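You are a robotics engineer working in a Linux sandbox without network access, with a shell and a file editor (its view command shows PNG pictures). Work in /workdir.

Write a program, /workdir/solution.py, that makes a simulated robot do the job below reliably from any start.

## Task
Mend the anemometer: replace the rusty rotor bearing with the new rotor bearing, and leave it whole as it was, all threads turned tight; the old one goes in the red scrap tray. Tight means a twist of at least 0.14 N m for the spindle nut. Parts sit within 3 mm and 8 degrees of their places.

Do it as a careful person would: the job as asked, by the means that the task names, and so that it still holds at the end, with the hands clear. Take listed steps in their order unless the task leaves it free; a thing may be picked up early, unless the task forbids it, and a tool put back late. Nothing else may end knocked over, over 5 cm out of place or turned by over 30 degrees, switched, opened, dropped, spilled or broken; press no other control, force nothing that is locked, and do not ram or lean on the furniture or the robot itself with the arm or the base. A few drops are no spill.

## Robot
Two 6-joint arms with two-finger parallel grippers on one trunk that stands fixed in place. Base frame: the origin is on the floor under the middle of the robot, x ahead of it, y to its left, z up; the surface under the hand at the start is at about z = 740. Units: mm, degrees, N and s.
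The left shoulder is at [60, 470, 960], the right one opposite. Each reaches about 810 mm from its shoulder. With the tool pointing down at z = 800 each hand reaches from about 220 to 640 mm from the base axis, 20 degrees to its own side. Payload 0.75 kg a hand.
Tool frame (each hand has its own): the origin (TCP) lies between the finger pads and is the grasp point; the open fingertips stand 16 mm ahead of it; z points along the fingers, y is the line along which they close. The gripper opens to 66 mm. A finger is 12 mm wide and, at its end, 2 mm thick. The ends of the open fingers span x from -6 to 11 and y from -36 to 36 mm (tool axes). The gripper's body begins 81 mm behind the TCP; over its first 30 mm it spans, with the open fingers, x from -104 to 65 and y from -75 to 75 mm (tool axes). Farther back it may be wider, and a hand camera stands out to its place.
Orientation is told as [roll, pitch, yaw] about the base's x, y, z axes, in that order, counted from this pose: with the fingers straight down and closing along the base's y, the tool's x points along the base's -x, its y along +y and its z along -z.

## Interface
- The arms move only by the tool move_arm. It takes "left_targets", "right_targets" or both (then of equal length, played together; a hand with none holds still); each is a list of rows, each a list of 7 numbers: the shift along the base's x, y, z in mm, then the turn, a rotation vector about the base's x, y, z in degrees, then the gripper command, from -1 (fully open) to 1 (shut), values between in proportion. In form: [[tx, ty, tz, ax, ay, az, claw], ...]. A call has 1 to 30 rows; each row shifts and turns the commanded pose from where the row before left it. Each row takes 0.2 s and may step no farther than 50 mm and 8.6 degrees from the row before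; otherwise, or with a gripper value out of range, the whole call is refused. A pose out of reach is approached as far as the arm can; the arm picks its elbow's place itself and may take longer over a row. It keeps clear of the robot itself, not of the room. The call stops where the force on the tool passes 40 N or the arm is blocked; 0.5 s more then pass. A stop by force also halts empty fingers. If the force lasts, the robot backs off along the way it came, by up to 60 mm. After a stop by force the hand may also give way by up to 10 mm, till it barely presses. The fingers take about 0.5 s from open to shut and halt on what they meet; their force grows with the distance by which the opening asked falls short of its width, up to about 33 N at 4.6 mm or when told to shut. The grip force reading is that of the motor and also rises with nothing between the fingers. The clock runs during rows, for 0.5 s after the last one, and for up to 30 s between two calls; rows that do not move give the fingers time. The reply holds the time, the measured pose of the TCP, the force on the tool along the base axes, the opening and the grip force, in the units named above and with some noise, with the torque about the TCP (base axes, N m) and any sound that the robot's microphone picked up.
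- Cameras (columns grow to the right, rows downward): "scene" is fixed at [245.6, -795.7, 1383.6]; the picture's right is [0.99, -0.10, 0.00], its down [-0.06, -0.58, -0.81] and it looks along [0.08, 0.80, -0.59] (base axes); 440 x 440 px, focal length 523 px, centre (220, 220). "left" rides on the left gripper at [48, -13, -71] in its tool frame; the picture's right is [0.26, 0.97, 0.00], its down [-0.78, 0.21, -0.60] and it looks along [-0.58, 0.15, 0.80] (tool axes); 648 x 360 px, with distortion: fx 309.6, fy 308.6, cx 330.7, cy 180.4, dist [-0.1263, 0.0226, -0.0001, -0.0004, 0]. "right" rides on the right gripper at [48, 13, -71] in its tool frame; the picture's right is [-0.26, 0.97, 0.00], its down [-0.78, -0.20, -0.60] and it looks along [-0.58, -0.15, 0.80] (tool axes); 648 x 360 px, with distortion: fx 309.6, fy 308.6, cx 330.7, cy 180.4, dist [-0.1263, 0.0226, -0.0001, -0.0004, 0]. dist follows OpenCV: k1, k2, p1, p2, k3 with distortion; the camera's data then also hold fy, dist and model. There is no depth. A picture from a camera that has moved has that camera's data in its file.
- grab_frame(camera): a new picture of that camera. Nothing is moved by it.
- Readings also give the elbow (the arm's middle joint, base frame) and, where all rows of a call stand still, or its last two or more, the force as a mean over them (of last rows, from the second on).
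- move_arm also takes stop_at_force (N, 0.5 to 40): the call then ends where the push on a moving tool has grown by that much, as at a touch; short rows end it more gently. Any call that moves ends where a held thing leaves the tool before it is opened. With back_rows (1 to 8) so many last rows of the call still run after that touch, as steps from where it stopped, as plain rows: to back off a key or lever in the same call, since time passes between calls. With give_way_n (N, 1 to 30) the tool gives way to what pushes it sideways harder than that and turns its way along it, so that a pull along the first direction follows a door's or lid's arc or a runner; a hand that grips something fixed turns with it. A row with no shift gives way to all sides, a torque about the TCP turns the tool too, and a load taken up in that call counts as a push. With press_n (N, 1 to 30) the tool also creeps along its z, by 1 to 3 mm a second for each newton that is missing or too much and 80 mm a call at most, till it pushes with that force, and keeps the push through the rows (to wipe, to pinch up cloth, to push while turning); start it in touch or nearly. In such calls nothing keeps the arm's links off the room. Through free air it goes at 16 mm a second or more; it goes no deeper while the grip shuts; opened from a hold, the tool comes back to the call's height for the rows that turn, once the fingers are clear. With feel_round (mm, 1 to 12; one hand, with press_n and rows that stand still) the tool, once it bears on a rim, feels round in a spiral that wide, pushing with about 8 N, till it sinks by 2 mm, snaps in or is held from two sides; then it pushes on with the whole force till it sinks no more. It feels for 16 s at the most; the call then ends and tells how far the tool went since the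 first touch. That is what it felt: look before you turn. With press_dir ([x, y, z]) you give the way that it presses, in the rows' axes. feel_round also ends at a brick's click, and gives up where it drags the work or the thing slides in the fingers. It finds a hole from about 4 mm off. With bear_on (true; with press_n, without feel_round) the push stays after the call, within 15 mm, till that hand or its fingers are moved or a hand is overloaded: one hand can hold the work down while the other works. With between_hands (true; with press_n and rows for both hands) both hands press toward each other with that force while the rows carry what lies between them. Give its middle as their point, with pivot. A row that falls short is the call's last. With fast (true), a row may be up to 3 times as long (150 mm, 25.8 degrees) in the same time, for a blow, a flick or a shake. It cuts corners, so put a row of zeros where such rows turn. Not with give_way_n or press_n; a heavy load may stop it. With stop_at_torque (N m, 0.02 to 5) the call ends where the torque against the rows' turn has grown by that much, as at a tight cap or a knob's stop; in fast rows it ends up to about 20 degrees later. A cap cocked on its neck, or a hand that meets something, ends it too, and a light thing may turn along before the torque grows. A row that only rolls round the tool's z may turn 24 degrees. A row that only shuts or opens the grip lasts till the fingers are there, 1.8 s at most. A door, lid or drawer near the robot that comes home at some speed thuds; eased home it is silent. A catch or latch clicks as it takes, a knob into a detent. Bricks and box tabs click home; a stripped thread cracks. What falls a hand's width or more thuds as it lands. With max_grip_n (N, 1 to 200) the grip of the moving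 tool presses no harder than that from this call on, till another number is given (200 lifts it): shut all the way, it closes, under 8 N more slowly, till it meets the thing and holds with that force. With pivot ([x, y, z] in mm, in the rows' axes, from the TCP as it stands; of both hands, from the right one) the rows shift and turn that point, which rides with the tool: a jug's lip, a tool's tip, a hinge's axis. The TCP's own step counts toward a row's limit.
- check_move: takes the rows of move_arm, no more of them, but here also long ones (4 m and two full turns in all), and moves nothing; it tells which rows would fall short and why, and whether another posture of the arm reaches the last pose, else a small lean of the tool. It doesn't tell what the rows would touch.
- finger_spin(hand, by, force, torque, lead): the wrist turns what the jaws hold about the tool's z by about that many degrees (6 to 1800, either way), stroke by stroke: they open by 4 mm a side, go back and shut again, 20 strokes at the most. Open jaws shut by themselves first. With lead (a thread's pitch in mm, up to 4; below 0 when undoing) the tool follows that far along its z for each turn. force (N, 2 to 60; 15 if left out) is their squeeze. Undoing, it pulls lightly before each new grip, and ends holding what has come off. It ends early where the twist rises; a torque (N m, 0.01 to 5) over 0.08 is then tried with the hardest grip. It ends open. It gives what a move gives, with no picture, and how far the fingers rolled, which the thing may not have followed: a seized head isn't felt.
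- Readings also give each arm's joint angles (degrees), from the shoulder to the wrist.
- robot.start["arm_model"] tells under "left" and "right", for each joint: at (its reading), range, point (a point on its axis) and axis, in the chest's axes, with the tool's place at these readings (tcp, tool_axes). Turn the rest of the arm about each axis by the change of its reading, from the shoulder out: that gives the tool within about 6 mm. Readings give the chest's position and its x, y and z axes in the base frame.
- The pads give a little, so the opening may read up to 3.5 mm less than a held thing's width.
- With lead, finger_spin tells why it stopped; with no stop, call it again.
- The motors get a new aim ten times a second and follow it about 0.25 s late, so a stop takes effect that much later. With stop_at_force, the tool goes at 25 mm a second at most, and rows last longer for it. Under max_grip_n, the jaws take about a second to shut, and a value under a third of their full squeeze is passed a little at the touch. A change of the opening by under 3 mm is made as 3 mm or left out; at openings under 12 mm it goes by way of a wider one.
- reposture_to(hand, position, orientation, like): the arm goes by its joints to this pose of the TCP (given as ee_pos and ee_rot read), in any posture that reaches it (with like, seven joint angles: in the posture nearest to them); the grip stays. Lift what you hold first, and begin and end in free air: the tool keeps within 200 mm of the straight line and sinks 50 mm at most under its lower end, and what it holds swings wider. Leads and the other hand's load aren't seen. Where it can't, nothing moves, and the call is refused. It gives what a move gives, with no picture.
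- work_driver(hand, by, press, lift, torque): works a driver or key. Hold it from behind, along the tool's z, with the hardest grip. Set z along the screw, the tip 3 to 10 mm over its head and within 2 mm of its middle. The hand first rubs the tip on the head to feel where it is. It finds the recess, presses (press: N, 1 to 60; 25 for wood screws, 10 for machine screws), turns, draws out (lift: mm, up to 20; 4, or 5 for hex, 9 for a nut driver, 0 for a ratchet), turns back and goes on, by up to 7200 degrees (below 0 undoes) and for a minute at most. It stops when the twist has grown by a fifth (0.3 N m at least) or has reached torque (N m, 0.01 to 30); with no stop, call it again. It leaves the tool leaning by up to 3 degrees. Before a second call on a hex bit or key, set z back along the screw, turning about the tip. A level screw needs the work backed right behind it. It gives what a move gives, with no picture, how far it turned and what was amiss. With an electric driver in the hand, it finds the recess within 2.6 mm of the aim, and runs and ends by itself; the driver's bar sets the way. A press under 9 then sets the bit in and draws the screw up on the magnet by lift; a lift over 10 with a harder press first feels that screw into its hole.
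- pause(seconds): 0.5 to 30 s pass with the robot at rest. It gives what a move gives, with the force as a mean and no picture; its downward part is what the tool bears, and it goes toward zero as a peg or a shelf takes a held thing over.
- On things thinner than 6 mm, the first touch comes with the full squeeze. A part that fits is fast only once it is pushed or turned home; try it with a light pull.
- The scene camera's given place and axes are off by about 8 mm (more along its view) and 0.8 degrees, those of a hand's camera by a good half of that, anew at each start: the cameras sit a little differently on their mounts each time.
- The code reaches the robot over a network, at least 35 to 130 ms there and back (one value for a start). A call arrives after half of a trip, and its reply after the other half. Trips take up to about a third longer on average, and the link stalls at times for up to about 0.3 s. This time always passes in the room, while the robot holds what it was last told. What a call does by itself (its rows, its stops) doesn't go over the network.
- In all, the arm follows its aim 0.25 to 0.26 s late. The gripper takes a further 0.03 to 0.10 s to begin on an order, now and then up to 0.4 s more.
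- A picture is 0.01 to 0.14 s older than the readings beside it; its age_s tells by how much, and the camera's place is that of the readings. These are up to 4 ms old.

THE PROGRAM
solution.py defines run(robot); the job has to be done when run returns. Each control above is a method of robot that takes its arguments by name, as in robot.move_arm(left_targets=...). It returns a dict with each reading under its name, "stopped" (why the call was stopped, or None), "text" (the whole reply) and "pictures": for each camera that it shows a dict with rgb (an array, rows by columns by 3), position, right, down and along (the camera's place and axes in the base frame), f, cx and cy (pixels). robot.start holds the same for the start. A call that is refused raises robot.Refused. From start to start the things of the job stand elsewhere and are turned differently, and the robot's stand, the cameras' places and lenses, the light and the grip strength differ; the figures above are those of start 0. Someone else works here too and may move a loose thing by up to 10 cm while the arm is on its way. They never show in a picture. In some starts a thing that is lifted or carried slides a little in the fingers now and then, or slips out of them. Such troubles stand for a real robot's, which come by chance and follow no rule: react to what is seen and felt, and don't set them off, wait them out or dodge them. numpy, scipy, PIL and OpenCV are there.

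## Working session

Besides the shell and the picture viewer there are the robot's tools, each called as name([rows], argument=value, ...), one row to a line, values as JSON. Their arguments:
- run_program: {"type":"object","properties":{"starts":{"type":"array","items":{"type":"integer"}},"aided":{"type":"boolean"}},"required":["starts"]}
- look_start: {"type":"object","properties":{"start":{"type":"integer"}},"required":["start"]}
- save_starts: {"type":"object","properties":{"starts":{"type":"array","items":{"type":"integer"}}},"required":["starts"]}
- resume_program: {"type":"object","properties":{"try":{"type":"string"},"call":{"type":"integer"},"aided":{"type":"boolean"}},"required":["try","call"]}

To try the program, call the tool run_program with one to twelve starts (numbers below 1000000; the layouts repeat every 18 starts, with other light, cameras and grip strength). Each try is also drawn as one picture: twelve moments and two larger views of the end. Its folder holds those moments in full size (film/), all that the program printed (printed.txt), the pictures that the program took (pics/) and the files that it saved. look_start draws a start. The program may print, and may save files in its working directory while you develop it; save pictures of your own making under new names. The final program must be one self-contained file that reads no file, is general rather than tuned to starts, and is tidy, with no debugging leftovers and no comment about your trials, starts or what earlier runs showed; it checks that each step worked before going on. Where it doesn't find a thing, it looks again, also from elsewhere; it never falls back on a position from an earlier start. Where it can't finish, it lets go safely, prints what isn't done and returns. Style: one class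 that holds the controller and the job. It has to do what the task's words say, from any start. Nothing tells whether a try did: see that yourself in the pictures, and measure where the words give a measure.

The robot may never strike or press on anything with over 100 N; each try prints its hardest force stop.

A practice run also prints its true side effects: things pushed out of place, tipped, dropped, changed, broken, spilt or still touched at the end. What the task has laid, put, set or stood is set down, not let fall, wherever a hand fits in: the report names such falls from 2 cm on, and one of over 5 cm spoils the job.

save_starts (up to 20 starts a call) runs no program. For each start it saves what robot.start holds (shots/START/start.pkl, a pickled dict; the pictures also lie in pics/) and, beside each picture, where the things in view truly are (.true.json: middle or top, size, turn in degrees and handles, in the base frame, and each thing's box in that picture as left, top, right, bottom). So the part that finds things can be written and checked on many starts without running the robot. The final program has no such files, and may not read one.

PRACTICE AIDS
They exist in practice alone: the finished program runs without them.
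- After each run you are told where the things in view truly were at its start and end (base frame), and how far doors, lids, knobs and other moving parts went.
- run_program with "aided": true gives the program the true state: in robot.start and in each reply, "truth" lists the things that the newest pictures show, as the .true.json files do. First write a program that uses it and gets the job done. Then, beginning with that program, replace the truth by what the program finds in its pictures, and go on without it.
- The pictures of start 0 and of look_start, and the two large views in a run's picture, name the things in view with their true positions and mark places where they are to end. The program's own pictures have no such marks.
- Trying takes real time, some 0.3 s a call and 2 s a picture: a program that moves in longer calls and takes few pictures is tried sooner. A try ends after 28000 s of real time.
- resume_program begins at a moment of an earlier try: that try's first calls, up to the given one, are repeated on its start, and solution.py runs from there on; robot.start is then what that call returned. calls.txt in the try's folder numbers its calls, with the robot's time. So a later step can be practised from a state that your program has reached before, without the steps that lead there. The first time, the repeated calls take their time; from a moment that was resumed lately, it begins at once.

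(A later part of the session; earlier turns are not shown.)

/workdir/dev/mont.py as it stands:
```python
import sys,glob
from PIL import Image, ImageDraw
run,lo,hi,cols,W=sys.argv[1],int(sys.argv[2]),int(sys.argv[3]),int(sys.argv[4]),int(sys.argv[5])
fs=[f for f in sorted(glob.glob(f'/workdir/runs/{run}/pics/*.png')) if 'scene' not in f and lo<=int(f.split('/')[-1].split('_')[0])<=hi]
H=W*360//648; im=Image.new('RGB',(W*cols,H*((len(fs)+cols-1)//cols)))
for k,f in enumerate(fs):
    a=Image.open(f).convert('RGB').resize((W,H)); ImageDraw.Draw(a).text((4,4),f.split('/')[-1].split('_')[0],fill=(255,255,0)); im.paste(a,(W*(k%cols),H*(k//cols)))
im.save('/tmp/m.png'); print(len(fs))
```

run_program(starts=[148,149,150,151,152,153,154,155,156,157,158,159])

```text
start 148: the program ran to its end; ended at 786 s after 573 calls; force stops 0; side effects: none; picture: runs/057_start148/film.png
truly, at the start (base frame, mm): new rotor bearing middle [326.0, -186.0, 757.0], turned 165.0 degrees; cup rotor middle [447.0, -79.0, 836.0], turned -90.0 degrees; rain cowl middle [450.0, -60.0, 853.0], turned -90.0 degrees; spindle nut middle [450.0, -60.0, 870.0], turned -90.0 degrees; rusty rotor bearing middle [450.0, -60.0, 819.0], turned -90.0 degrees; red scrap tray inside top [490.0, -320.0, 754.0], turned -90.0 degrees; anemometer body middle [450.0, -60.0, 811.0], turned -90.0 degrees; anemometer kit board middle [420.0, -60.0, 749.0], turned -90.0 degrees; scrap tray middle [490.0, -320.0, 764.0], turned -90.0 degrees; anemometer leaflet middle [726.0, -188.0, 873.0], turned -84.0 degrees
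truly, at the end (base frame, mm): new rotor bearing middle [449.0, -60.0, 819.0], turned 165.0 degrees; cup rotor middle [445.0, -79.0, 836.0], turned -90.0 degrees; rain cowl middle [449.0, -60.0, 853.0], turned 2.0 degrees; spindle nut middle [449.0, -60.0, 870.0], turned 127.0 degrees; rusty rotor bearing middle [489.0, -320.0, 761.0], turned -128.0 degrees; red scrap tray inside top [490.0, -320.0, 754.0], turned -90.0 degrees; anemometer body middle [449.0, -60.0, 811.0], turned -90.0 degrees; anemometer kit board middle [420.0, -60.0, 749.0], turned -90.0 degrees; anemometer leaflet middle [726.0, -188.0, 873.0], turned -84.0 degrees; scrap tray middle [490.0, -320.0, 764.0], turned -90.0 degrees
The anemometer has its new bearing, the nut is tight and the rusty bearing is in the tray.

start 149: the program ran to its end; ended at 1083 s after 729 calls; force stops 0; side effects: none; picture: runs/057_start149/film.png
truly, at the start (base frame, mm): new rotor bearing middle [465.0, -165.0, 757.0], turned 164.0 degrees; cup rotor middle [397.0, -79.0, 836.0], turned -90.0 degrees; rain cowl middle [400.0, -60.0, 853.0], turned -90.0 degrees; spindle nut middle [400.0, -60.0, 870.0], turned -90.0 degrees; rusty rotor bearing middle [400.0, -60.0, 819.0], turned -90.0 degrees; red scrap tray inside top [440.0, -320.0, 754.0], turned -90.0 degrees; anemometer body middle [400.0, -60.0, 811.0], turned -90.0 degrees; anemometer kit board middle [370.0, -60.0, 749.0], turned -90.0 degrees; scrap tray middle [440.0, -320.0, 764.0], turned -90.0 degrees
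truly, at the end (base frame, mm): cup rotor middle [396.0, -79.0, 836.0], turned -90.0 degrees; rain cowl middle [400.0, -60.0, 853.0], turned -101.0 degrees; spindle nut middle [399.0, -61.0, 870.0], turned 43.0 degrees; rusty rotor bearing middle [440.0, -320.0, 761.0], turned -151.0 degrees; red scrap tray inside top [440.0, -320.0, 754.0], turned -90.0 degrees; anemometer body middle [399.0, -61.0, 811.0], turned -90.0 degrees; anemometer kit board middle [370.0, -60.0, 749.0], turned -90.0 degrees; anemometer leaflet middle [696.0, -2.0, 873.0], turned -82.0 degrees; scrap tray middle [440.0, -320.0, 764.0], turned -90.0 degrees; orange t-shirt middle [582.0, 463.0, 784.0], its own corners (two of the hem, then the upper outer ends) [[574.0, 557.0, 744.0], [602.0, 453.0, 742.0], [453.0, 544.0, 752.0], [642.0, 532.0, 741.0]], the middle of its top edge [550.0, 353.0, 744.0], 12% lying open
The anemometer has its new bearing, the nut is tight and the rusty bearing is in the tray.

start 150: the program ran to its end; ended at 892 s after 643 calls; force stops 0; side effects: none; picture: runs/057_start150/film.png
truly, at the start (base frame, mm): new rotor bearing middle [286.0, -246.0, 757.0], turned -102.0 degrees; cup rotor middle [397.0, -129.0, 836.0], turned -90.0 degrees; rain cowl middle [400.0, -110.0, 853.0], turned -90.0 degrees; spindle nut middle [400.0, -110.0, 870.0], turned -90.0 degrees; rusty rotor bearing middle [400.0, -110.0, 819.0], turned -90.0 degrees; red scrap tray inside top [437.0, -278.0, 754.0], turned -69.0 degrees; anemometer body middle [400.0, -110.0, 811.0], turned -90.0 degrees; anemometer kit board middle [370.0, -110.0, 749.0], turned -90.0 degrees; scrap tray middle [437.0, -278.0, 764.0], turned -69.0 degrees; anemometer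 leaflet middle [680.0, -215.0, 873.0], turned -96.0 degrees
truly, at the end (base frame, mm): new rotor bearing middle [399.0, -110.0, 819.0], turned -103.0 degrees; cup rotor middle [396.0, -129.0, 836.0], turned -90.0 degrees; rain cowl middle [399.0, -110.0, 853.0], turned -103.0 degrees; spindle nut middle [400.0, -110.0, 870.0], turned 123.0 degrees; rusty rotor bearing middle [437.0, -278.0, 761.0], turned -105.0 degrees; red scrap tray inside top [437.0, -278.0, 754.0], turned -69.0 degrees; anemometer body middle [400.0, -110.0, 811.0], turned -91.0 degrees; anemometer kit board middle [370.0, -110.0, 749.0], turned -90.0 degrees; scrap tray middle [437.0, -278.0, 764.0], turned -69.0 degrees; anemometer leaflet middle [680.0, -215.0, 873.0], turned -96.0 degrees; orange t-shirt middle [583.0, 413.0, 784.0], its own corners (two of the hem, then the upper outer ends) [[574.0, 507.0, 744.0], [602.0, 403.0, 742.0], [454.0, 494.0, 752.0], [642.0, 482.0, 741.0]], the middle of its top edge [550.0, 303.0, 744.0], 12% lying open
truly, parts that move: oily rag bin lid turns from 0 (shut) to 94 (open) degrees: -0 at the start, -0 to -0 on the way, -0 at the end
The anemometer has its new bearing, the nut is tight and the rusty bearing is in the tray.

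start 151: the program ran to its end; ended at 865 s after 622 calls; force stops 0; side effects: none; picture: runs/057_start151/film.png
truly, at the start (base frame, mm): new rotor bearing middle [323.0, -190.0, 757.0], turned 112.0 degrees; cup rotor middle [447.0, -79.0, 836.0], turned -90.0 degrees; rain cowl middle [450.0, -60.0, 853.0], turned -90.0 degrees; spindle nut middle [450.0, -60.0, 870.0], turned -90.0 degrees; rusty rotor bearing middle [450.0, -60.0, 819.0], turned -90.0 degrees; red scrap tray inside top [417.0, -301.0, 754.0], turned -160.0 degrees; scrap tray middle [417.0, -301.0, 764.0], turned -160.0 degrees; anemometer body middle [450.0, -60.0, 811.0], turned -90.0 degrees; anemometer kit board middle [420.0, -60.0, 749.0], turned -90.0 degrees
truly, at the end (base frame, mm): new rotor bearing middle [450.0, -60.0, 819.0], turned 111.0 degrees; cup rotor middle [447.0, -79.0, 836.0], turned -90.0 degrees; rain cowl middle [450.0, -60.0, 853.0], turned -90.0 degrees; spindle nut middle [450.0, -60.0, 870.0], turned 145.0 degrees; rusty rotor bearing middle [417.0, -301.0, 761.0], turned -20.0 degrees; red scrap tray inside top [417.0, -301.0, 754.0], turned -160.0 degrees; anemometer body middle [450.0, -60.0, 811.0], turned -90.0 degrees; anemometer kit board middle [420.0, -60.0, 749.0], turned -90.0 degrees; anemometer leaflet middle [730.0, -57.0, 873.0], turned -85.0 degrees; scrap tray middle [417.0, -301.0, 764.0], turned -160.0 degrees
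truly, parts that move: oily rag bin lid turns from 0 (shut) to 94 (open) degrees: -0 at the start, -0 to -0 on the way, -0 at the end
The anemometer has its new bearing, the nut is tight and the rusty bearing is in the tray.

start 152: the program ran to its end; ended at 790 s after 597 calls; force stops 0; side effects: none; picture: runs/057_start152/film.png
truly, at the start (base frame, mm): new rotor bearing middle [306.0, -212.0, 757.0], turned -164.0 degrees; cup rotor middle [447.0, -79.0, 836.0], turned -90.0 degrees; rain cowl middle [450.0, -60.0, 853.0], turned -90.0 degrees; spindle nut middle [450.0, -60.0, 870.0], turned -90.0 degrees; rusty rotor bearing middle [450.0, -60.0, 819.0], turned -90.0 degrees; red scrap tray inside top [459.0, -226.0, 754.0], turned -93.0 degrees; scrap tray middle [459.0, -226.0, 764.0], turned -93.0 degrees; anemometer body middle [450.0, -60.0, 811.0], turned -90.0 degrees; anemometer kit board middle [420.0, -60.0, 749.0], turned -90.0 degrees; anemometer leaflet middle [724.0, -123.0, 873.0], turned -92.0 degrees
truly, at the end (base frame, mm): new rotor bearing middle [449.0, -61.0, 819.0], turned -155.0 degrees; cup rotor middle [446.0, -79.0, 836.0], turned -90.0 degrees; rain cowl middle [449.0, -60.0, 853.0], turned -90.0 degrees; spindle nut middle [450.0, -60.0, 870.0], turned 146.0 degrees; rusty rotor bearing middle [459.0, -225.0, 761.0], turned -141.0 degrees; red scrap tray inside top [459.0, -226.0, 754.0], turned -93.0 degrees; anemometer body middle [450.0, -60.0, 811.0], turned -91.0 degrees; anemometer kit board middle [420.0, -60.0, 749.0], turned -90.0 degrees; scrap tray middle [459.0, -226.0, 764.0], turned -93.0 degrees; anemometer leaflet middle [724.0, -123.0, 873.0], turned -92.0 degrees
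The anemometer has its new bearing, the nut is tight and the rusty bearing is in the tray.

start 153: the program ran to its end; ended at 828 s after 590 calls; force stops 0; side effects: none; picture: runs/057_start153/film.png
truly, at the start (base frame, mm): new rotor bearing middle [363.0, -172.0, 757.0], turned -54.0 degrees; cup rotor middle [447.0, -79.0, 836.0], turned -90.0 degrees; rain cowl middle [450.0, -60.0, 853.0], turned -90.0 degrees; spindle nut middle [450.0, -60.0, 870.0], turned -90.0 degrees; rusty rotor bearing middle [450.0, -60.0, 819.0], turned -90.0 degrees; red scrap tray inside top [463.0, -247.0, 754.0], turned 96.0 degrees; scrap tray middle [463.0, -247.0, 764.0], turned 96.0 degrees; anemometer body middle [450.0, -60.0, 811.0], turned -90.0 degrees; anemometer kit board middle [420.0, -60.0, 749.0], turned -90.0 degrees; anemometer leaflet middle [718.0, -127.0, 873.0], turned -90.0 degrees
truly, at the end (base frame, mm): new rotor bearing middle [449.0, -60.0, 819.0], turned -58.0 degrees; cup rotor middle [446.0, -79.0, 836.0], turned -91.0 degrees; rain cowl middle [450.0, -61.0, 853.0], turned -51.0 degrees; spindle nut middle [450.0, -60.0, 870.0], turned -172.0 degrees; rusty rotor bearing middle [461.0, -246.0, 761.0], turned -129.0 degrees; red scrap tray inside top [463.0, -247.0, 754.0], turned 96.0 degrees; anemometer body middle [450.0, -60.0, 811.0], turned -91.0 degrees; anemometer kit board middle [420.0, -60.0, 749.0], turned -90.0 degrees; scrap tray middle [463.0, -247.0, 764.0], turned 96.0 degrees; anemometer leaflet middle [718.0, -127.0, 873.0], turned -90.0 degrees
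The anemometer has its new bearing, the nut is tight and the rusty bearing is in the tray.

start 154: the program ran to its end; ended at 760 s after 565 calls; force stops 0; side effects: none; picture: runs/057_start154/film.png
truly, at the start (base frame, mm): new rotor bearing middle [357.0, -217.0, 757.0], turned 144.0 degrees; cup rotor middle [447.0, -79.0, 836.0], turned -90.0 degrees; rain cowl middle [450.0, -60.0, 853.0], turned -90.0 degrees; spindle nut middle [450.0, -60.0, 870.0], turned -90.0 degrees; rusty rotor bearing middle [450.0, -60.0, 819.0], turned -90.0 degrees; red scrap tray inside top [490.0, -320.0, 754.0], turned -90.0 degrees; scrap tray middle [490.0, -320.0, 764.0], turned -90.0 degrees; anemometer body middle [450.0, -60.0, 811.0], turned -90.0 degrees; anemometer kit board middle [420.0, -60.0, 749.0], turned -90.0 degrees
truly, at the end (base frame, mm): new rotor bearing middle [450.0, -61.0, 819.0], turned 148.0 degrees; cup rotor middle [446.0, -80.0, 836.0], turned -91.0 degrees; rain cowl middle [450.0, -60.0, 853.0], turned -92.0 degrees; spindle nut middle [450.0, -61.0, 870.0], turned 144.0 degrees; rusty rotor bearing middle [480.0, -320.0, 761.0], turned -147.0 degrees; red scrap tray inside top [489.0, -320.0, 754.0], turned -90.0 degrees; anemometer body middle [450.0, -61.0, 811.0], turned -90.0 degrees; anemometer kit board middle [420.0, -60.0, 749.0], turned -90.0 degrees; anemometer leaflet middle [703.0, 0.0, 873.0], turned -90.0 degrees; scrap tray middle [489.0, -320.0, 764.0], turned -90.0 degrees
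The anemometer has its new bearing, the nut is tight and the rusty bearing is in the tray.

start 155: the program ran to its end; ended at 824 s after 576 calls; force stops 0; side effects: none; picture: runs/057_start155/film.png
truly, at the start (base frame, mm): new rotor bearing middle [310.0, -173.0, 757.0], turned 23.0 degrees; cup rotor middle [447.0, -79.0, 836.0], turned -90.0 degrees; rain cowl middle [450.0, -60.0, 853.0], turned -90.0 degrees; spindle nut middle [450.0, -60.0, 870.0], turned -90.0 degrees; rusty rotor bearing middle [450.0, -60.0, 819.0], turned -90.0 degrees; red scrap tray inside top [490.0, -320.0, 754.0], turned -90.0 degrees; anemometer body middle [450.0, -60.0, 811.0], turned -90.0 degrees; anemometer kit board middle [420.0, -60.0, 749.0], turned -90.0 degrees; anemometer leaflet middle [716.0, 47.0, 873.0], turned -93.0 degrees; scrap tray middle [490.0, -320.0, 764.0], turned -90.0 degrees
truly, at the end (base frame, mm): new rotor bearing middle [450.0, -60.0, 819.0], turned 15.0 degrees; cup rotor middle [447.0, -79.0, 836.0], turned -91.0 degrees; rain cowl middle [450.0, -60.0, 853.0], turned -96.0 degrees; spindle nut middle [450.0, -60.0, 870.0], turned 128.0 degrees; rusty rotor bearing middle [491.0, -320.0, 761.0], turned -144.0 degrees; red scrap tray inside top [490.0, -320.0, 754.0], turned -90.0 degrees; anemometer body middle [450.0, -60.0, 811.0], turned -91.0 degrees; anemometer kit board middle [420.0, -60.0, 749.0], turned -90.0 degrees; anemometer leaflet middle [716.0, 47.0, 873.0], turned -93.0 degrees; scrap tray middle [490.0, -320.0, 764.0], turned -90.0 degrees
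The anemometer has its new bearing, the nut is tight and the rusty bearing is in the tray.

start 156: the program ran to its end; ended at 754 s after 554 calls; force stops 0; side effects: none; picture: runs/057_start156/film.png
truly, at the start (base frame, mm): new rotor bearing middle [485.0, -184.0, 757.0], turned 56.0 degrees; cup rotor middle [447.0, -79.0, 836.0], turned -90.0 degrees; rain cowl middle [450.0, -60.0, 853.0], turned -90.0 degrees; spindle nut middle [450.0, -60.0, 870.0], turned -90.0 degrees; rusty rotor bearing middle [450.0, -60.0, 819.0], turned -90.0 degrees; red scrap tray inside top [374.0, -251.0, 754.0], turned -169.0 degrees; anemometer body middle [450.0, -60.0, 811.0], turned -90.0 degrees; anemometer kit board middle [420.0, -60.0, 749.0], turned -90.0 degrees; scrap tray middle [374.0, -251.0, 764.0], turned -169.0 degrees
truly, at the end (base frame, mm): cup rotor middle [447.0, -79.0, 836.0], turned -90.0 degrees; rain cowl middle [450.0, -60.0, 853.0], turned -94.0 degrees; spindle nut middle [450.0, -60.0, 870.0], turned 156.0 degrees; rusty rotor bearing middle [373.0, -250.0, 761.0], turned -22.0 degrees; red scrap tray inside top [374.0, -251.0, 754.0], turned -169.0 degrees; anemometer body middle [450.0, -60.0, 811.0], turned -91.0 degrees; anemometer kit board middle [420.0, -60.0, 749.0], turned -90.0 degrees; scrap tray middle [374.0, -251.0, 764.0], turned -169.0 degrees; anemometer leaflet middle [734.0, 30.0, 873.0], turned -93.0 degrees
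The anemometer has its new bearing, the nut is tight and the rusty bearing is in the tray.

start 157: the program ran to its end; ended at 799 s after 584 calls; force stops 0; side effects: none; picture: runs/057_start157/film.png
truly, at the start (base frame, mm): new rotor bearing middle [359.0, -178.0, 757.0], turned -124.0 degrees; cup rotor middle [447.0, -79.0, 836.0], turned -90.0 degrees; rain cowl middle [450.0, -60.0, 853.0], turned -90.0 degrees; spindle nut middle [450.0, -60.0, 870.0], turned -90.0 degrees; rusty rotor bearing middle [450.0, -60.0, 819.0], turned -90.0 degrees; red scrap tray inside top [391.0, -294.0, 754.0], turned -49.0 degrees; scrap tray middle [391.0, -294.0, 764.0], turned -49.0 degrees; anemometer body middle [450.0, -60.0, 811.0], turned -90.0 degrees; anemometer kit board middle [420.0, -60.0, 749.0], turned -90.0 degrees
truly, at the end (base frame, mm): new rotor bearing middle [450.0, -60.0, 819.0], turned -126.0 degrees; cup rotor middle [436.0, -47.0, 836.0], turned 149.0 degrees; rain cowl middle [450.0, -60.0, 853.0], turned -96.0 degrees; spindle nut middle [450.0, -60.0, 870.0], turned -169.0 degrees; rusty rotor bearing middle [389.0, -293.0, 761.0], turned -105.0 degrees; red scrap tray inside top [391.0, -294.0, 754.0], turned -49.0 degrees; anemometer body middle [450.0, -60.0, 811.0], turned -90.0 degrees; anemometer kit board middle [420.0, -60.0, 749.0], turned -90.0 degrees; anemometer leaflet middle [735.0, -83.0, 873.0], turned -92.0 degrees; scrap tray middle [391.0, -294.0, 764.0], turned -49.0 degrees
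The anemometer has its new bearing, the nut is tight and the rusty bearing is in the tray.

start 158: the program ran to its end; ended at 887 s after 636 calls; force stops 0; side effects: none; picture: runs/057_start158/film.png
truly, at the start (base frame, mm): new rotor bearing middle [526.0, 165.0, 757.0], turned -68.0 degrees; cup rotor middle [442.0, 260.0, 836.0], turned -45.0 degrees; rain cowl middle [431.0, 276.0, 853.0], turned -45.0 degrees; spindle nut middle [431.0, 276.0, 870.0], turned -45.0 degrees; rusty rotor bearing middle [431.0, 276.0, 819.0], turned -45.0 degrees; red scrap tray inside top [458.0, 42.0, 754.0], turned -131.0 degrees; scrap tray middle [458.0, 42.0, 764.0], turned -131.0 degrees; anemometer body middle [431.0, 276.0, 811.0], turned -45.0 degrees; anemometer kit board middle [410.0, 255.0, 749.0], turned -45.0 degrees; anemometer leaflet middle [666.0, 473.0, 873.0], turned -63.0 degrees
truly, at the end (base frame, mm): new rotor bearing middle [431.0, 277.0, 819.0], turned -60.0 degrees; cup rotor middle [412.0, 275.0, 836.0], turned -164.0 degrees; rain cowl middle [431.0, 277.0, 853.0], turned -44.0 degrees; spindle nut middle [431.0, 277.0, 870.0], turned -145.0 degrees; rusty rotor bearing middle [439.0, 48.0, 761.0], turned -149.0 degrees; red scrap tray inside top [453.0, 47.0, 754.0], turned -131.0 degrees; anemometer body middle [431.0, 277.0, 811.0], turned -45.0 degrees; anemometer kit board middle [410.0, 255.0, 749.0], turned -45.0 degrees; scrap tray middle [453.0, 47.0, 764.0], turned -131.0 degrees; anemometer leaflet middle [666.0, 473.0, 873.0], turned -63.0 degrees; wire brush middle [658.0, -445.0, 870.0], turned -135.0 degrees
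The anemometer has its new bearing, the nut is tight and the rusty bearing is in the tray.

start 159: the program ran to its end; ended at 781 s after 582 calls; force stops 0; side effects: none; picture: runs/057_start159/film.png
truly, at the start (base frame, mm): new rotor bearing middle [381.0, -194.0, 757.0], turned -52.0 degrees; cup rotor middle [397.0, -79.0, 836.0], turned -90.0 degrees; rain cowl middle [400.0, -60.0, 853.0], turned -90.0 degrees; spindle nut middle [400.0, -60.0, 870.0], turned -90.0 degrees; rusty rotor bearing middle [400.0, -60.0, 819.0], turned -90.0 degrees; red scrap tray inside top [440.0, -320.0, 754.0], turned -90.0 degrees; anemometer body middle [400.0, -60.0, 811.0], turned -90.0 degrees; anemometer kit board middle [370.0, -60.0, 749.0], turned -90.0 degrees; scrap tray middle [440.0, -320.0, 764.0], turned -90.0 degrees; anemometer leaflet middle [677.0, -132.0, 873.0], turned -84.0 degrees
truly, at the end (base frame, mm): new rotor bearing middle [399.0, -60.0, 819.0], turned -42.0 degrees; cup rotor middle [397.0, -79.0, 836.0], turned -90.0 degrees; rain cowl middle [400.0, -60.0, 853.0], turned 2.0 degrees; spindle nut middle [399.0, -61.0, 870.0], turned 149.0 degrees; rusty rotor bearing middle [439.0, -320.0, 761.0], turned -149.0 degrees; red scrap tray inside top [440.0, -320.0, 754.0], turned -90.0 degrees; anemometer body middle [399.0, -61.0, 811.0], turned -90.0 degrees; anemometer kit board middle [370.0, -60.0, 749.0], turned -90.0 degrees; anemometer leaflet middle [677.0, -132.0, 873.0], turned -84.0 degrees; scrap tray middle [440.0, -320.0, 764.0], turned -90.0 degrees; orange t-shirt middle [583.0, 463.0, 784.0], its own corners (two of the hem, then the upper outer ends) [[574.0, 557.0, 744.0], [602.0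, 453.0, 742.0], [454.0, 544.0, 752.0], [642.0, 532.0, 741.0]], the middle of its top edge [550.0, 353.0, 744.0], 12% lying open
The anemometer has its new bearing, the nut is tight and the rusty bearing is in the tray.
```

```bash
cd /workdir; for s in 148 149 150 151 152 153 154 155 156 157 158 159; do echo -n "$s pics: "; ls runs/057_start$s/pics/*.png | wc -l; done; head -5 runs/057_start158/calls.txt | cut -c1-300; python3 dev/mont.py 057_start149 0 800 10 190; cp /tmp/m.png /tmp/m149.png; python3 dev/mont.py 057_start158 0 800 10 190; cp /tmp/m.png /tmp/m158.png
```

```text
148 pics: 76
149 pics: 101
150 pics: 94
151 pics: 82
152 pics: 86
153 pics: 83
154 pics: 79
155 pics: 79
156 pics: 79
157 pics: 77
158 pics: 98
159 pics: 86
1 1.0 s move_arm
2 4.8 s move_arm
3 4.9 s grab_frame
4 8.7 s reposture_to
5 9.5 s move_arm
99
96
```

View /tmp/m149.png

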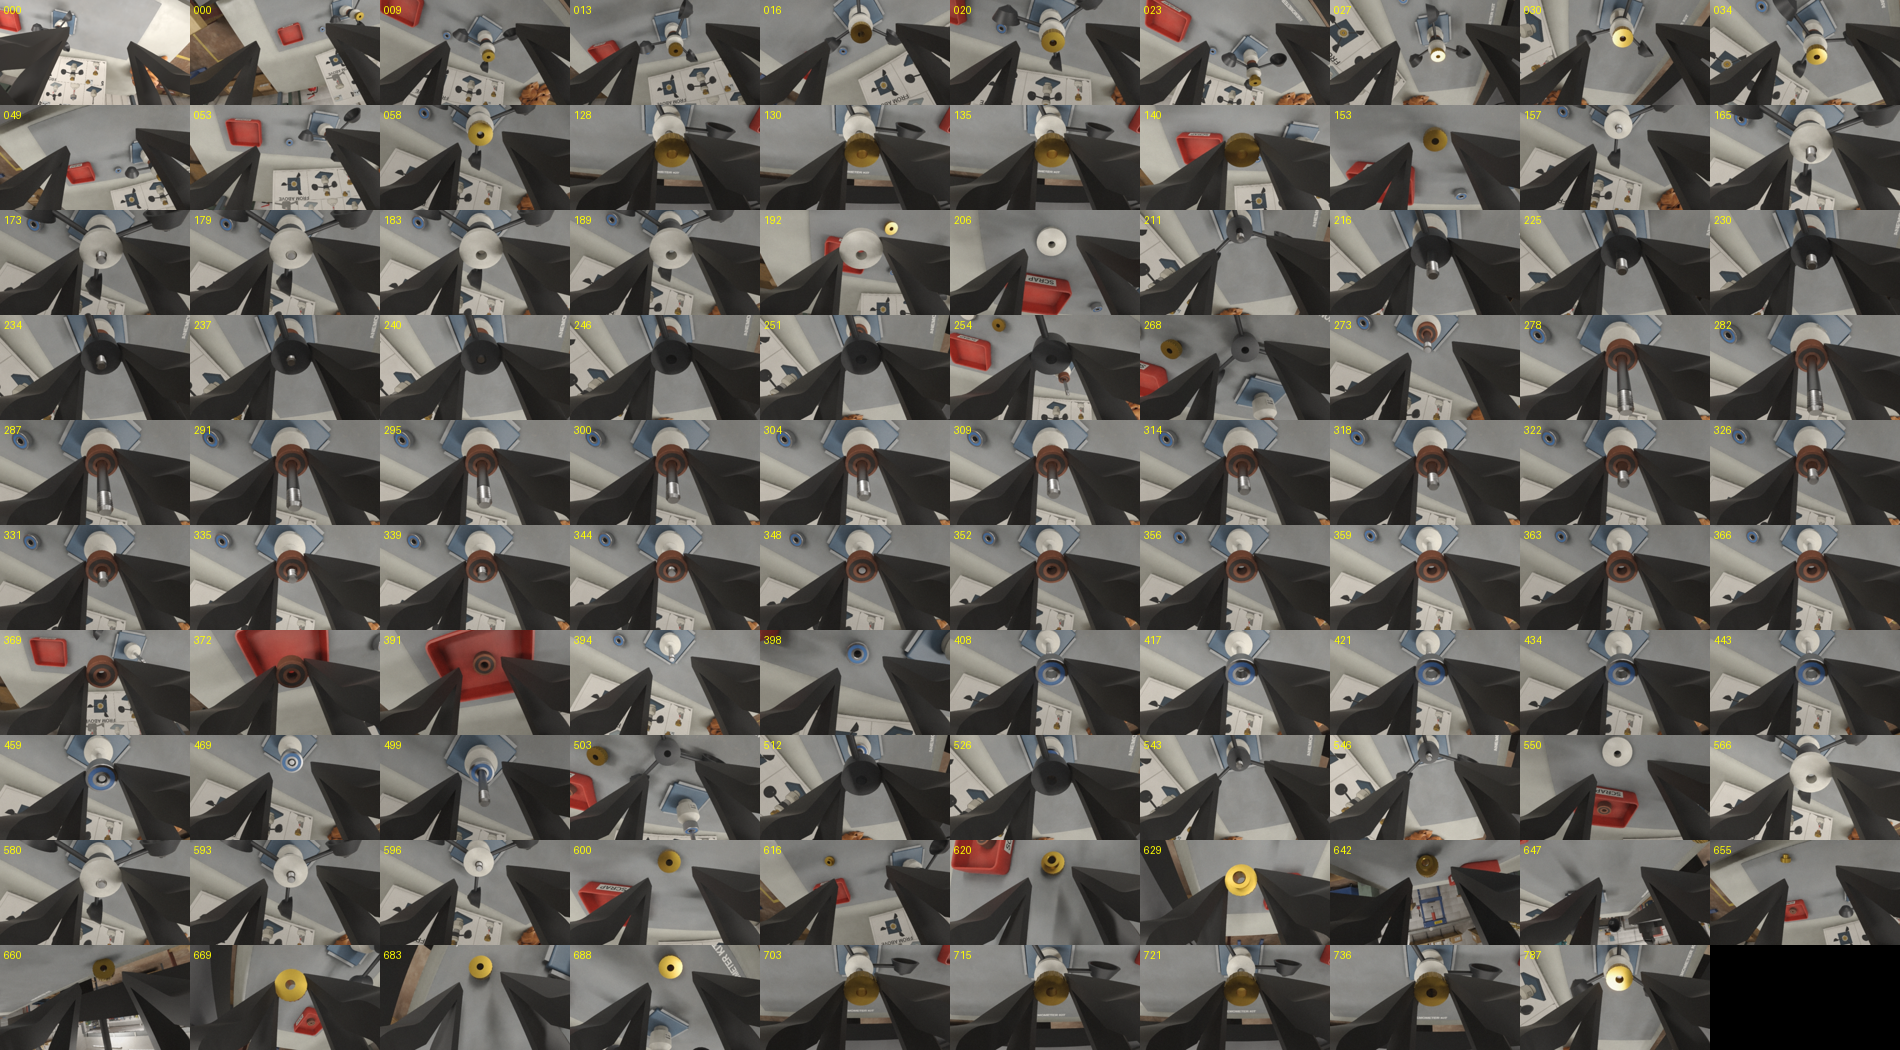

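View /tmp/m158.png

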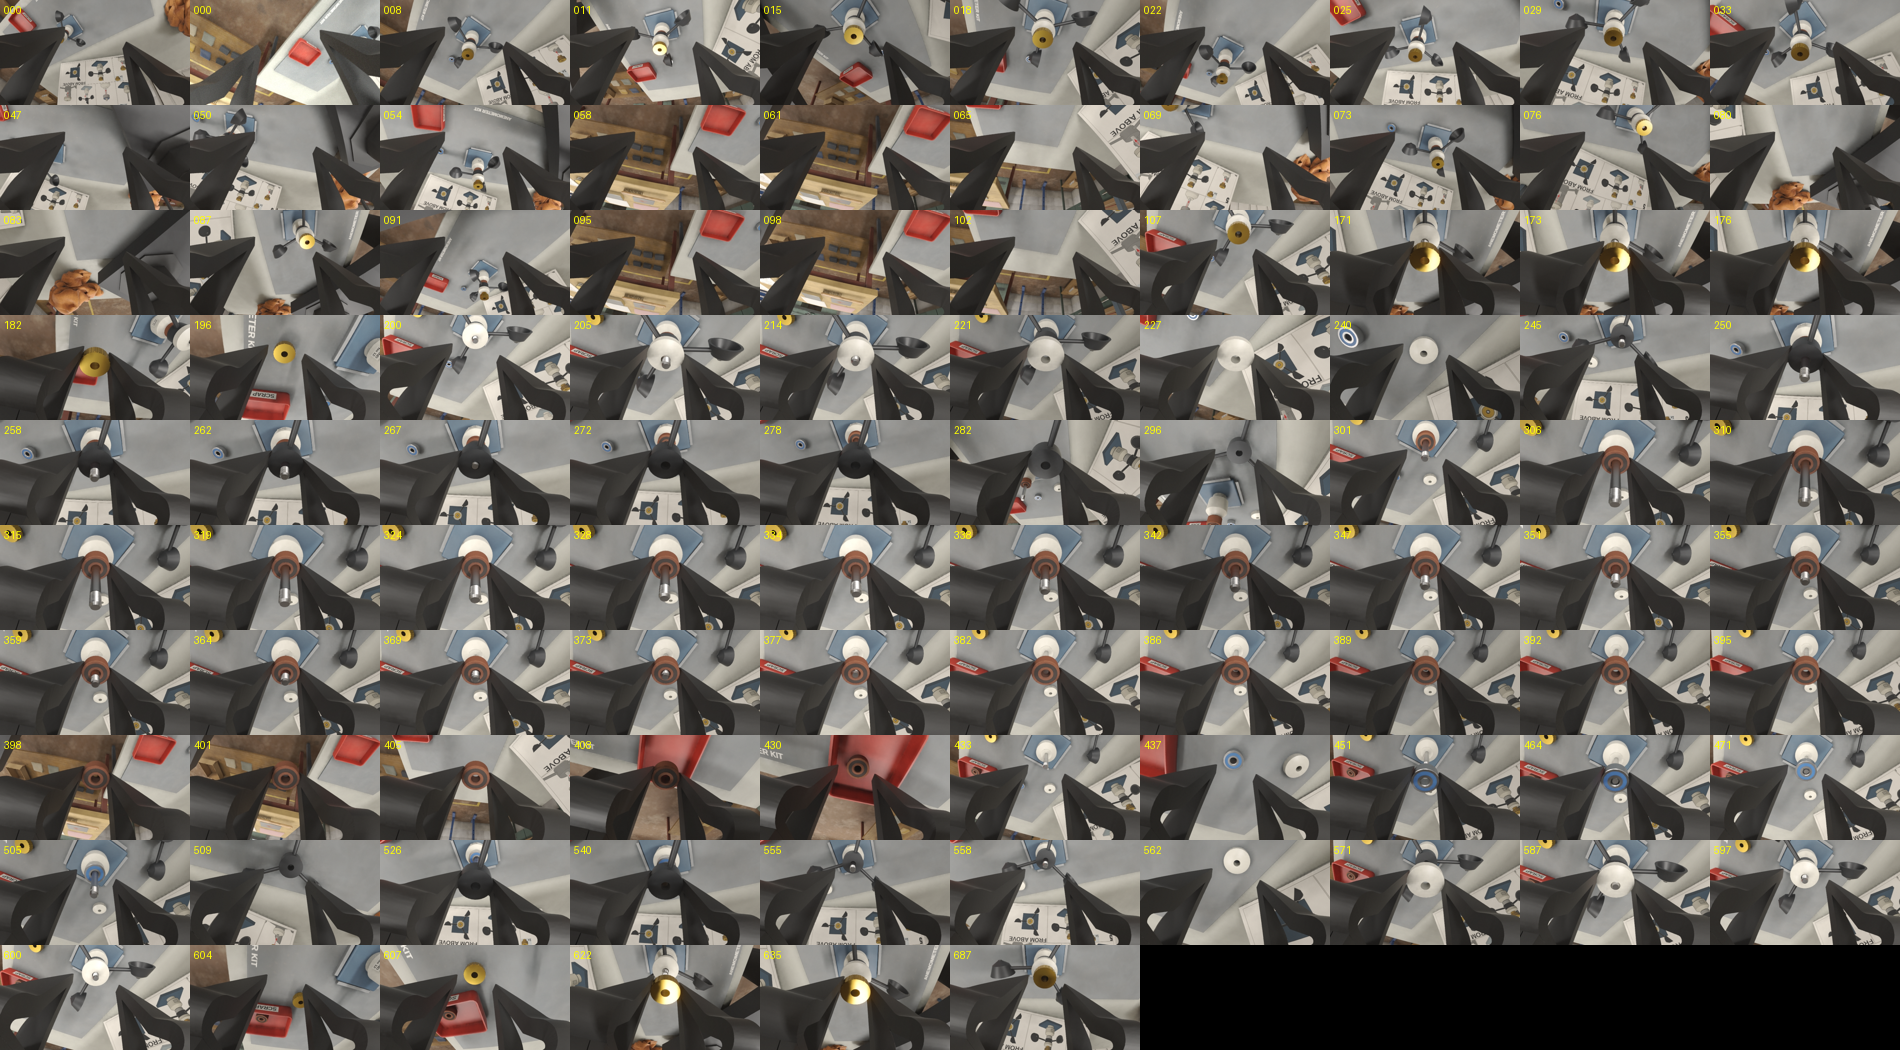

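```bash
cd /workdir; grep -n "tray" solution.py | head -60; python3 dev/mont.py 057_start158 396 435 3 600
```

```text
240:    "tray": [slab([-54.7, -44.7, 0], [54.7, 44.7, 27], "red"), slab([-54.8, -44.8, 0], [54.8, 44.8, 1], "red")],
365:    if yaws is None and name in ("tray", "rotor"):
366:        yaws = range(0, 180, 15) if name == "tray" else range(0, 120, 10)
1080:        if name in ("tray", "rotor"):
1082:        if "tray" in self.loose and (np.abs(apply(inverse(self.loose["tray"]), place)[:2]) < TRAY_INSIDE).all():
1244:    def see_tray(self):
1245:        """Look at the whole tray from beside it, as a part of it leaves its pose open."""
1247:            place = self.loose["tray"][:3, 3]
1253:            if not self.see_loose(view, "tray"):
1254:                self.lose("tray")
1256:            rim = pixels_of(view, apply(self.loose["tray"], outline_of(SHAPES["tray"])))
1285:            if "tray" in [name for name in list(self.missing) if self.see_loose(view, name)]:
1286:                self.see_tray()
1563:        """The middle of the tray, with the fingers opening along its length if the arm can reach that."""
1564:        tray = self.loose["tray"]
1565:        place, outward = tray[:3, 3] + UP * TRAY_FLOOR, self.outward(tray[:3, 3])
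1566:        lengthwise = outward + wrap(yaw_of(tray) + 90 - outward, 180)
1571:        raise RuntimeError("the tray is out of reach")
1606:    def over_tray(self):
1607:        """Bring the held part to just above the middle of the tray; gives its place there."""
1608:        if "tray" in self.loose:
1609:            self.see_tray()
1610:        if "tray" in self.missing:
1612:        if "tray" in self.missing:
1613:            raise RuntimeError("cannot find the tray")
1616:        found = fit(view, SHAPES["tray"], self.loose["tray"], beliefs([3, 3, 1.5], [1, 1, 3]), (20, 15) + WIDE_REACHES)
1618:            raise InterruptedError("the tray is no longer in its place")
1619:        self.loose["tray"] = found.pose
1623:        """Put the rusty bearing into the tray or another part onto the board, and see that it stays there."""
1625:        place = self.over_tray() if name == "rusty bearing" else self.over_board()
1899:    def is_astray(self, name):
1915:        others = sorted(set(self.loose) - {name, "tray"}, key=lambda n: np.linalg.norm(self.loose[n][:3, 3] - place))
1945:        astray = [name for name in PARTS if name in self.loose and self.is_astray(name)]
1946:        if astray:
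1947:            return self.fetch(astray[0])
1988:        undone += [] if self.scrapped else ["the rusty bearing is not in the tray"]
1996:            self.missing = {name: apply(self.body, [-130, self.side * 130, 0]) for name in ("tray", "new bearing")}
1999:            print("The anemometer has its new bearing, the nut is tight and the rusty bearing is in the tray.")
6
```

View /tmp/m.png

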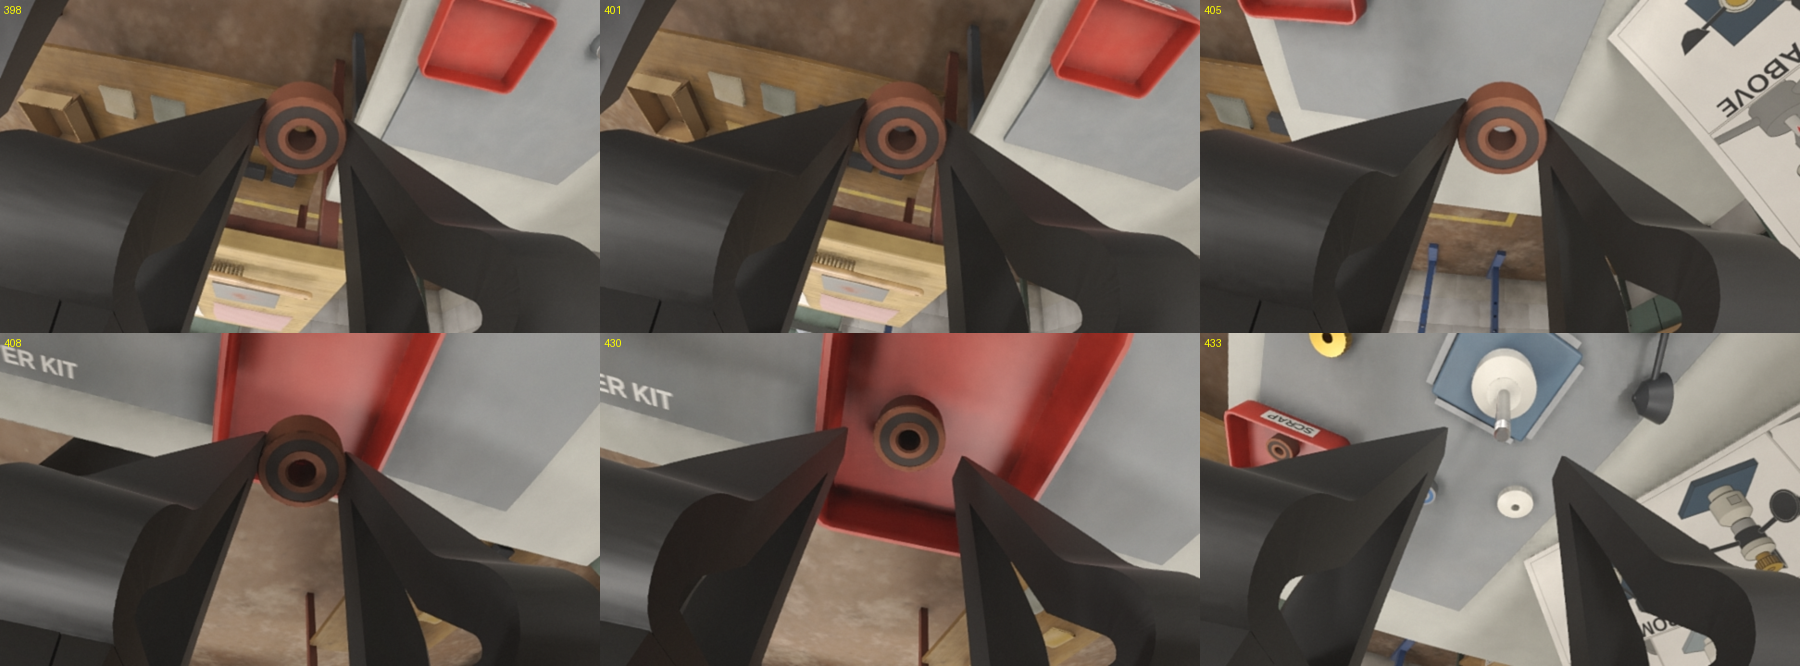

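```bash
cd /workdir; sed -n 1195,1292p solution.py; echo ......; sed -n 1500,1665p solution.py
```

```text
            spots = [[*place[:2], ground[0]] for place, other in zip(places, grounds) if other == ground]
            fits += self.fit_loose(view, name, resting_poses(name, tilt, spots), ground)
        return fits

    def note_best(self, name, fits):
        if fits:
            self.loose[name] = max(fits, key=lambda found: found.merit).pose
            self.missing.pop(name, None)
        return bool(fits)

    def spots_like(self, view, name):
        """Places round the board, on a coarse grid, where the picture has the thing's colour."""
        rows, columns = view.hidden.shape
        pixels = np.mgrid[0:columns:3, 0:rows:3].reshape(2, -1).T
        places = at_height(view, pixels, self.body[2, 3] + 12)
        shown = in_sight(view, pixels) & self.on_board(places, -BEYOND_BOARD)
        if not shown.any():
            return []
        places = places[shown][stands_out(SHAPES[name], sample(view.rgb, pixels[shown]))]
        cells, counts = np.unique(np.round(places / 28), axis=0, return_counts=True)
        cells, counts = cells[counts > 3] * 28, counts[counts > 3]
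        return cells[np.lexsort([-counts, ~self.on_board(cells, 10)])[:40]]

    def see_loose(self, view, name):
        """Search the whole picture for a loose thing; True if it is there."""
        view = without(view, *self.things(self.held), *self.all_but(name), *self.decoys)
        fits = self.fit_any_way(view, name, self.spots_like(view, name))
        if self.note_best(name, fits):
            fits += self.fit_any_way(view, name, [middle_of(name, self.loose[name])])
        return self.note_best(name, fits)

    def see_again(self, view, name):
        """Bring a loose thing's pose up to date; False if it is not in its place any more.

        Which way up a part lies is judged anew only from above, where its ends cannot be mistaken.
        """
        clear, place = without(view, *self.things(self.held), *self.all_but(name)), middle_of(name, self.loose[name])
        ground = self.ground_at(place, name)
        fits = self.fit_loose(clear, name, settled_poses(name, self.loose[name], ground[0]), ground)
        for found in fits:
            found.merit += 0.05
        if name in self.tumbled and unit(view.pose[:3, 3] - place)[2] > 0.7:
            fits += self.fit_any_way(clear, name, [place])
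        if self.note_best(name, fits):
            return True
        if name in PARTS and tilt_of(self.loose[name]) > 25 or not self.see_loose(view, name):
            self.doubt(name)
        return False

    def see_tray(self):
        """Look at the whole tray from beside it, as a part of it leaves its pose open."""
        for aside in (160, 190, -170):
            place = self.loose["tray"][:3, 3]
            yaw = self.outward(place)
            self.travel(self.within_reach(tool_pose(place + spin(yaw) @ [-10, -self.side * aside, 240], yaw)))
            view = self.look()
            if self.held:
                self.see_held(view)
            if not self.see_loose(view, "tray"):
                self.lose("tray")
                break
            rim = pixels_of(view, apply(self.loose["tray"], outline_of(SHAPES["tray"])))
            if in_sight(without(view, *self.things(self.held)), rim).mean() > 0.95:
                break

    def lookouts(self, near):
        """Poses from which the camera covers the board, the nearest to this place first."""
        for swing, across in ((0, (130, -50)), (70, (250, 130, 10, -110)), (-70, (250, 130, 10, -110))):
            targets = [apply(self.body, [x, self.side * y, 0]) for x in (-130, -40, 50) for y in across]
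            for target in sorted(targets, key=lambda target: np.linalg.norm(target - near)):
                yaw = yaw_of(self.body) + swing
                pose = tool_pose(target + spin(yaw) @ [-40, 0, 215], yaw)
                if np.linalg.norm((pose[:3, 3] - self.shoulder)[:2]) < 600 and abs(self.swing(pose)) < 140:
                    yield self.within_reach(pose)

    def survey(self):
        """Search the spindle and the board for the things that are missing; True if all are found."""
        for name, place in list(self.missing.items()):
            if self.from_spindle(place) < 40:
                self.travel(self.viewpoint(0, 175, 10))
                view = self.look()
                self.see_body(view)
                self.see_on_spindle(view, name)
        for pose in self.lookouts(next(iter(self.missing.values()), self.body[:3, 3])):
            if not self.missing:
                break
            self.travel(pose)
            view = self.look()
            if "rotor" in self.stack:
                self.see_rotor(view)
            if "tray" in [name for name in list(self.missing) if self.see_loose(view, name)]:
                self.see_tray()
        return not self.missing

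    # -- finding the anemometer and calibrating on it -----------------------------------------

    def step_aside(self):
        self.go(tool_pose([280, 380 * self.side, 1080], 0))
......
        for _ in range(16):
            if self.push() < 2:
                break
            self.nudge(place, np.clip(self.push() / 3, 2, 5), 0.7)

    def let_go(self):
        self.ease_off()
        name, self.held = self.held, None
        if self.on_spindle(self.guided()):
            self.put_in_stack(name, self.guided())
        else:
            self.loose[name] = self.guided()
        self.set_opening(PARTS[name].width + 12)

    def rise(self, height):
        self.go(self.within_reach(shifted(self.tool(), UP * height)), pace=12)

    def free_places(self, name, settings, things, gap, farthest, step):
        """The settings, each turned outward, on spots of the board that keep this gap to the things; handiest first."""
        outline = outline_of(SHAPES[name], 10)
        settings = [(pose, np.vstack([apply(pose, outline), apply(landing(name, pose), outline)])) for pose in settings]
        tree = cKDTree(np.vstack([apply(pose, outline_of(shape) * scale)[:, :2]
                                  for shape, pose in things for scale in (1, 0.6, 0.2)]))
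        spots = apply(self.body, [[x, y, 0] for x in range(-160, 101, step) for y in range(-320, 321, step)
                                  if np.hypot(x, y) > UNDER_ROTOR + 10])
        reach = np.linalg.norm((spots - self.shoulder)[:, :2], axis=1)
        free = (reach > 290) & (reach < farthest) & (tree.query(spots[:, :2])[0] > gap + 14)
        order = np.argsort(np.linalg.norm(spots - self.body[:3, 3], axis=1) + np.abs(reach - 440))
        for spot, (setting, footprint) in product(spots[order[free[order]]], settings):
            turned = frame(spin(self.outward(spot)), spot)
            placed = apply(turned, footprint)
            if self.on_board(placed, 25 * (name != "rotor")).all() and tree.query(placed[:, :2])[0].min() > gap:
                yield turned @ setting

    def find_room(self, name, grasp, lean, next_lean, reserved):
        """A pose on the board where the hand can put the part down at one lean and take it again at the next."""
        if max(abs(lean), abs(next_lean)) > 20:
            swings, demands = range(-140, 141, 10), ((20, 580, 7, 20), (8, 580, 5, 10))
        else:
            swings, demands = range(-60, 61, 20), ((40, 530, 15, 10), (28, 560, 12, 10), (15, 580, 7, 10))
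        settings = [setting_pose(name, grasp, np.zeros(3), swing, lean) for swing in sorted(swings, key=abs)]
        things = self.all_but(name)
        points = self.obstacles(things)
        for gap, farthest, least, step in demands:
            for pose in self.free_places(name, settings, things + reserved, gap, farthest, step):
                tool = pose @ inverse(grasp)
                if all(self.clearance(name, grip, points, least) is not None
                       and self.joints_for(shifted(grip, [-15, 0, 0])) is not None
                       for grip in (tool, grip_pose(name, landing(name, pose), yaw_of(tool) + 180, next_lean))):
                    return pose
        return None

    def plan_parking(self, name, grasp, reserved):
        """Where and how to put a part down, so that it stands or can be stood up with the next grip."""
        steep = np.array([48, 0] if name == "rotor" else [40, 32, 0])
        for way in ways_down(name, grasp):
            for next_lean in -np.sign(way.tilt) * steep if way.tilt else (0,):
                pose = self.find_room(name, grasp, way.lean, next_lean, reserved)
                if pose is not None:
                    return pose
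        raise RuntimeError(f"there is no room to put the {name} down")

    def plan_scrapping(self):
        """The middle of the tray, with the fingers opening along its length if the arm can reach that."""
        tray = self.loose["tray"]
        place, outward = tray[:3, 3] + UP * TRAY_FLOOR, self.outward(tray[:3, 3])
        lengthwise = outward + wrap(yaw_of(tray) + 90 - outward, 180)
        for yaw, lean in [(lengthwise, 0)] + [(outward, lean) for lean in (0, 8, 16, 24, -8, -16, -24)]:
            pose = setting_pose(self.held, self.grasp, place, yaw, lean)
            if all(self.joints_for(shifted(pose, UP * z) @ inverse(self.grasp)) is not None for z in (0, 45)):
                return pose
        raise RuntimeError("the tray is out of reach")

    def is_bare(self, view, name, pose):
        """Whether the picture shows nothing but board where the part is to stand."""
        middle = middle_of(name, pose)[:2]
        outline = apply(pose, outline_of(SHAPES[name], 3))[:, :2] - middle
        points = middle + np.vstack([outline + margin * unit(outline) for margin in (-10, 0, 12, 25)])
        pixels = pixels_of(view, np.c_[points, np.full(len(points), self.body[2, 3])])
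        tones = sample(view.tones, pixels)[in_sight(without(view, *self.things(name), *self.all_but()), pixels)]
        return len(tones) < 10 or (np.abs(tones - np.median(tones, axis=0)) > (45, 25)).any(1).mean() < 0.03

    def plan_place(self):
        """Where the held part is to go; room is kept for the rotor while that has yet to come off."""
        reserved = []
        if "rotor" in self.stack and self.seated < 2:
            grasp = inverse(grip_pose("rotor", np.eye(4), 180))
            reserved = [(SHAPES["rotor"], self.plan_parking("rotor", grasp, []))]
        return self.plan_parking(self.held, self.grasp, reserved)

    def over_board(self):
        """Bring the held part to just above a free place on the board; gives that place."""
        for attempt in range(2):
            place = self.plan_place()
            tool = shifted(place, UP * 120) @ inverse(self.grasp)
            self.travel(self.within_reach(tool_pose(tool[:3, 3], yaw_of(tool) + 180)))
            view = self.look()
            self.see_held(view)
            if attempt or self.is_bare(view, self.held, place):
                break
            self.forget_board()
            self.survey()
        self.travel(shifted(place, UP * 45) @ inverse(self.grasp))
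        self.go(shifted(place, UP * 18) @ inverse(self.grasp), pace=12)
        return place

    def over_tray(self):
        """Bring the held part to just above the middle of the tray; gives its place there."""
        if "tray" in self.loose:
            self.see_tray()
        if "tray" in self.missing:
            self.survey()
        if "tray" in self.missing:
            raise RuntimeError("cannot find the tray")
        self.travel(shifted(self.plan_scrapping(), UP * 45) @ inverse(self.grasp))
        view = without(self.look(), *self.things(self.held))
        found = fit(view, SHAPES["tray"], self.loose["tray"], beliefs([3, 3, 1.5], [1, 1, 3]), (20, 15) + WIDE_REACHES)
        if found.match < 0.5:
            raise InterruptedError("the tray is no longer in its place")
        self.loose["tray"] = found.pose
        return self.plan_scrapping()

    def set_down(self):
        """Put the rusty bearing into the tray or another part onto the board, and see that it stays there."""
        name = self.held
        place = self.over_tray() if name == "rusty bearing" else self.over_board()
        if self.lower(place, 3.5, 2.0) > 6:
            raise InterruptedError(f"the {name} met something on its way down")
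        self.let_go()
        if topples(name, place):
            self.lose(name)
            self.go(self.within_reach(backed(self.tool(), 90)), pace=6)
            return
        if tilt_of(self.loose[name]) > 10:
            self.tumbled.add(name)
        self.go(self.within_reach(backed(self.tool(), 45)), pace=12)
        self.scrapped = self.scrapped or name == "rusty bearing"
        self.see_again(self.look(), name)

    # -- taking apart -------------------------------------------------------------------------

    def body_lift(self):
        """How far the body has been dragged up from the board."""
        view = self.look()
        self.see_held(view)
        column = self.see_column(view)
        if column is None:
            return 5.0 if self.pull() > 5 else 0.0
        return column[2, 3] - self.body[2, 3]

    def draw_off(self):
        """Lift the held part off the spindle; one that sits tight is twisted to and fro meanwhile.

        The twisting works only while the rails hold the body, so a body that comes along is let down first.
        """
        name = self.held
        view = self.look()
        self.see_held(view)
        self.see_body(view)
        self.body = upright(self.body)
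        axis, tight = self.axis(0, yaw_of(self.guided())), name == "rusty bearing"
        lift, resting, next_look = 0.0, 0.0, self.height_of(name) + 3
        for _ in range(120):
            height = self.height_of(name) - resting - lift
            if height > SPINDLE_TOP + 9 and lift < 3 and self.pull() < 6:
                return
```

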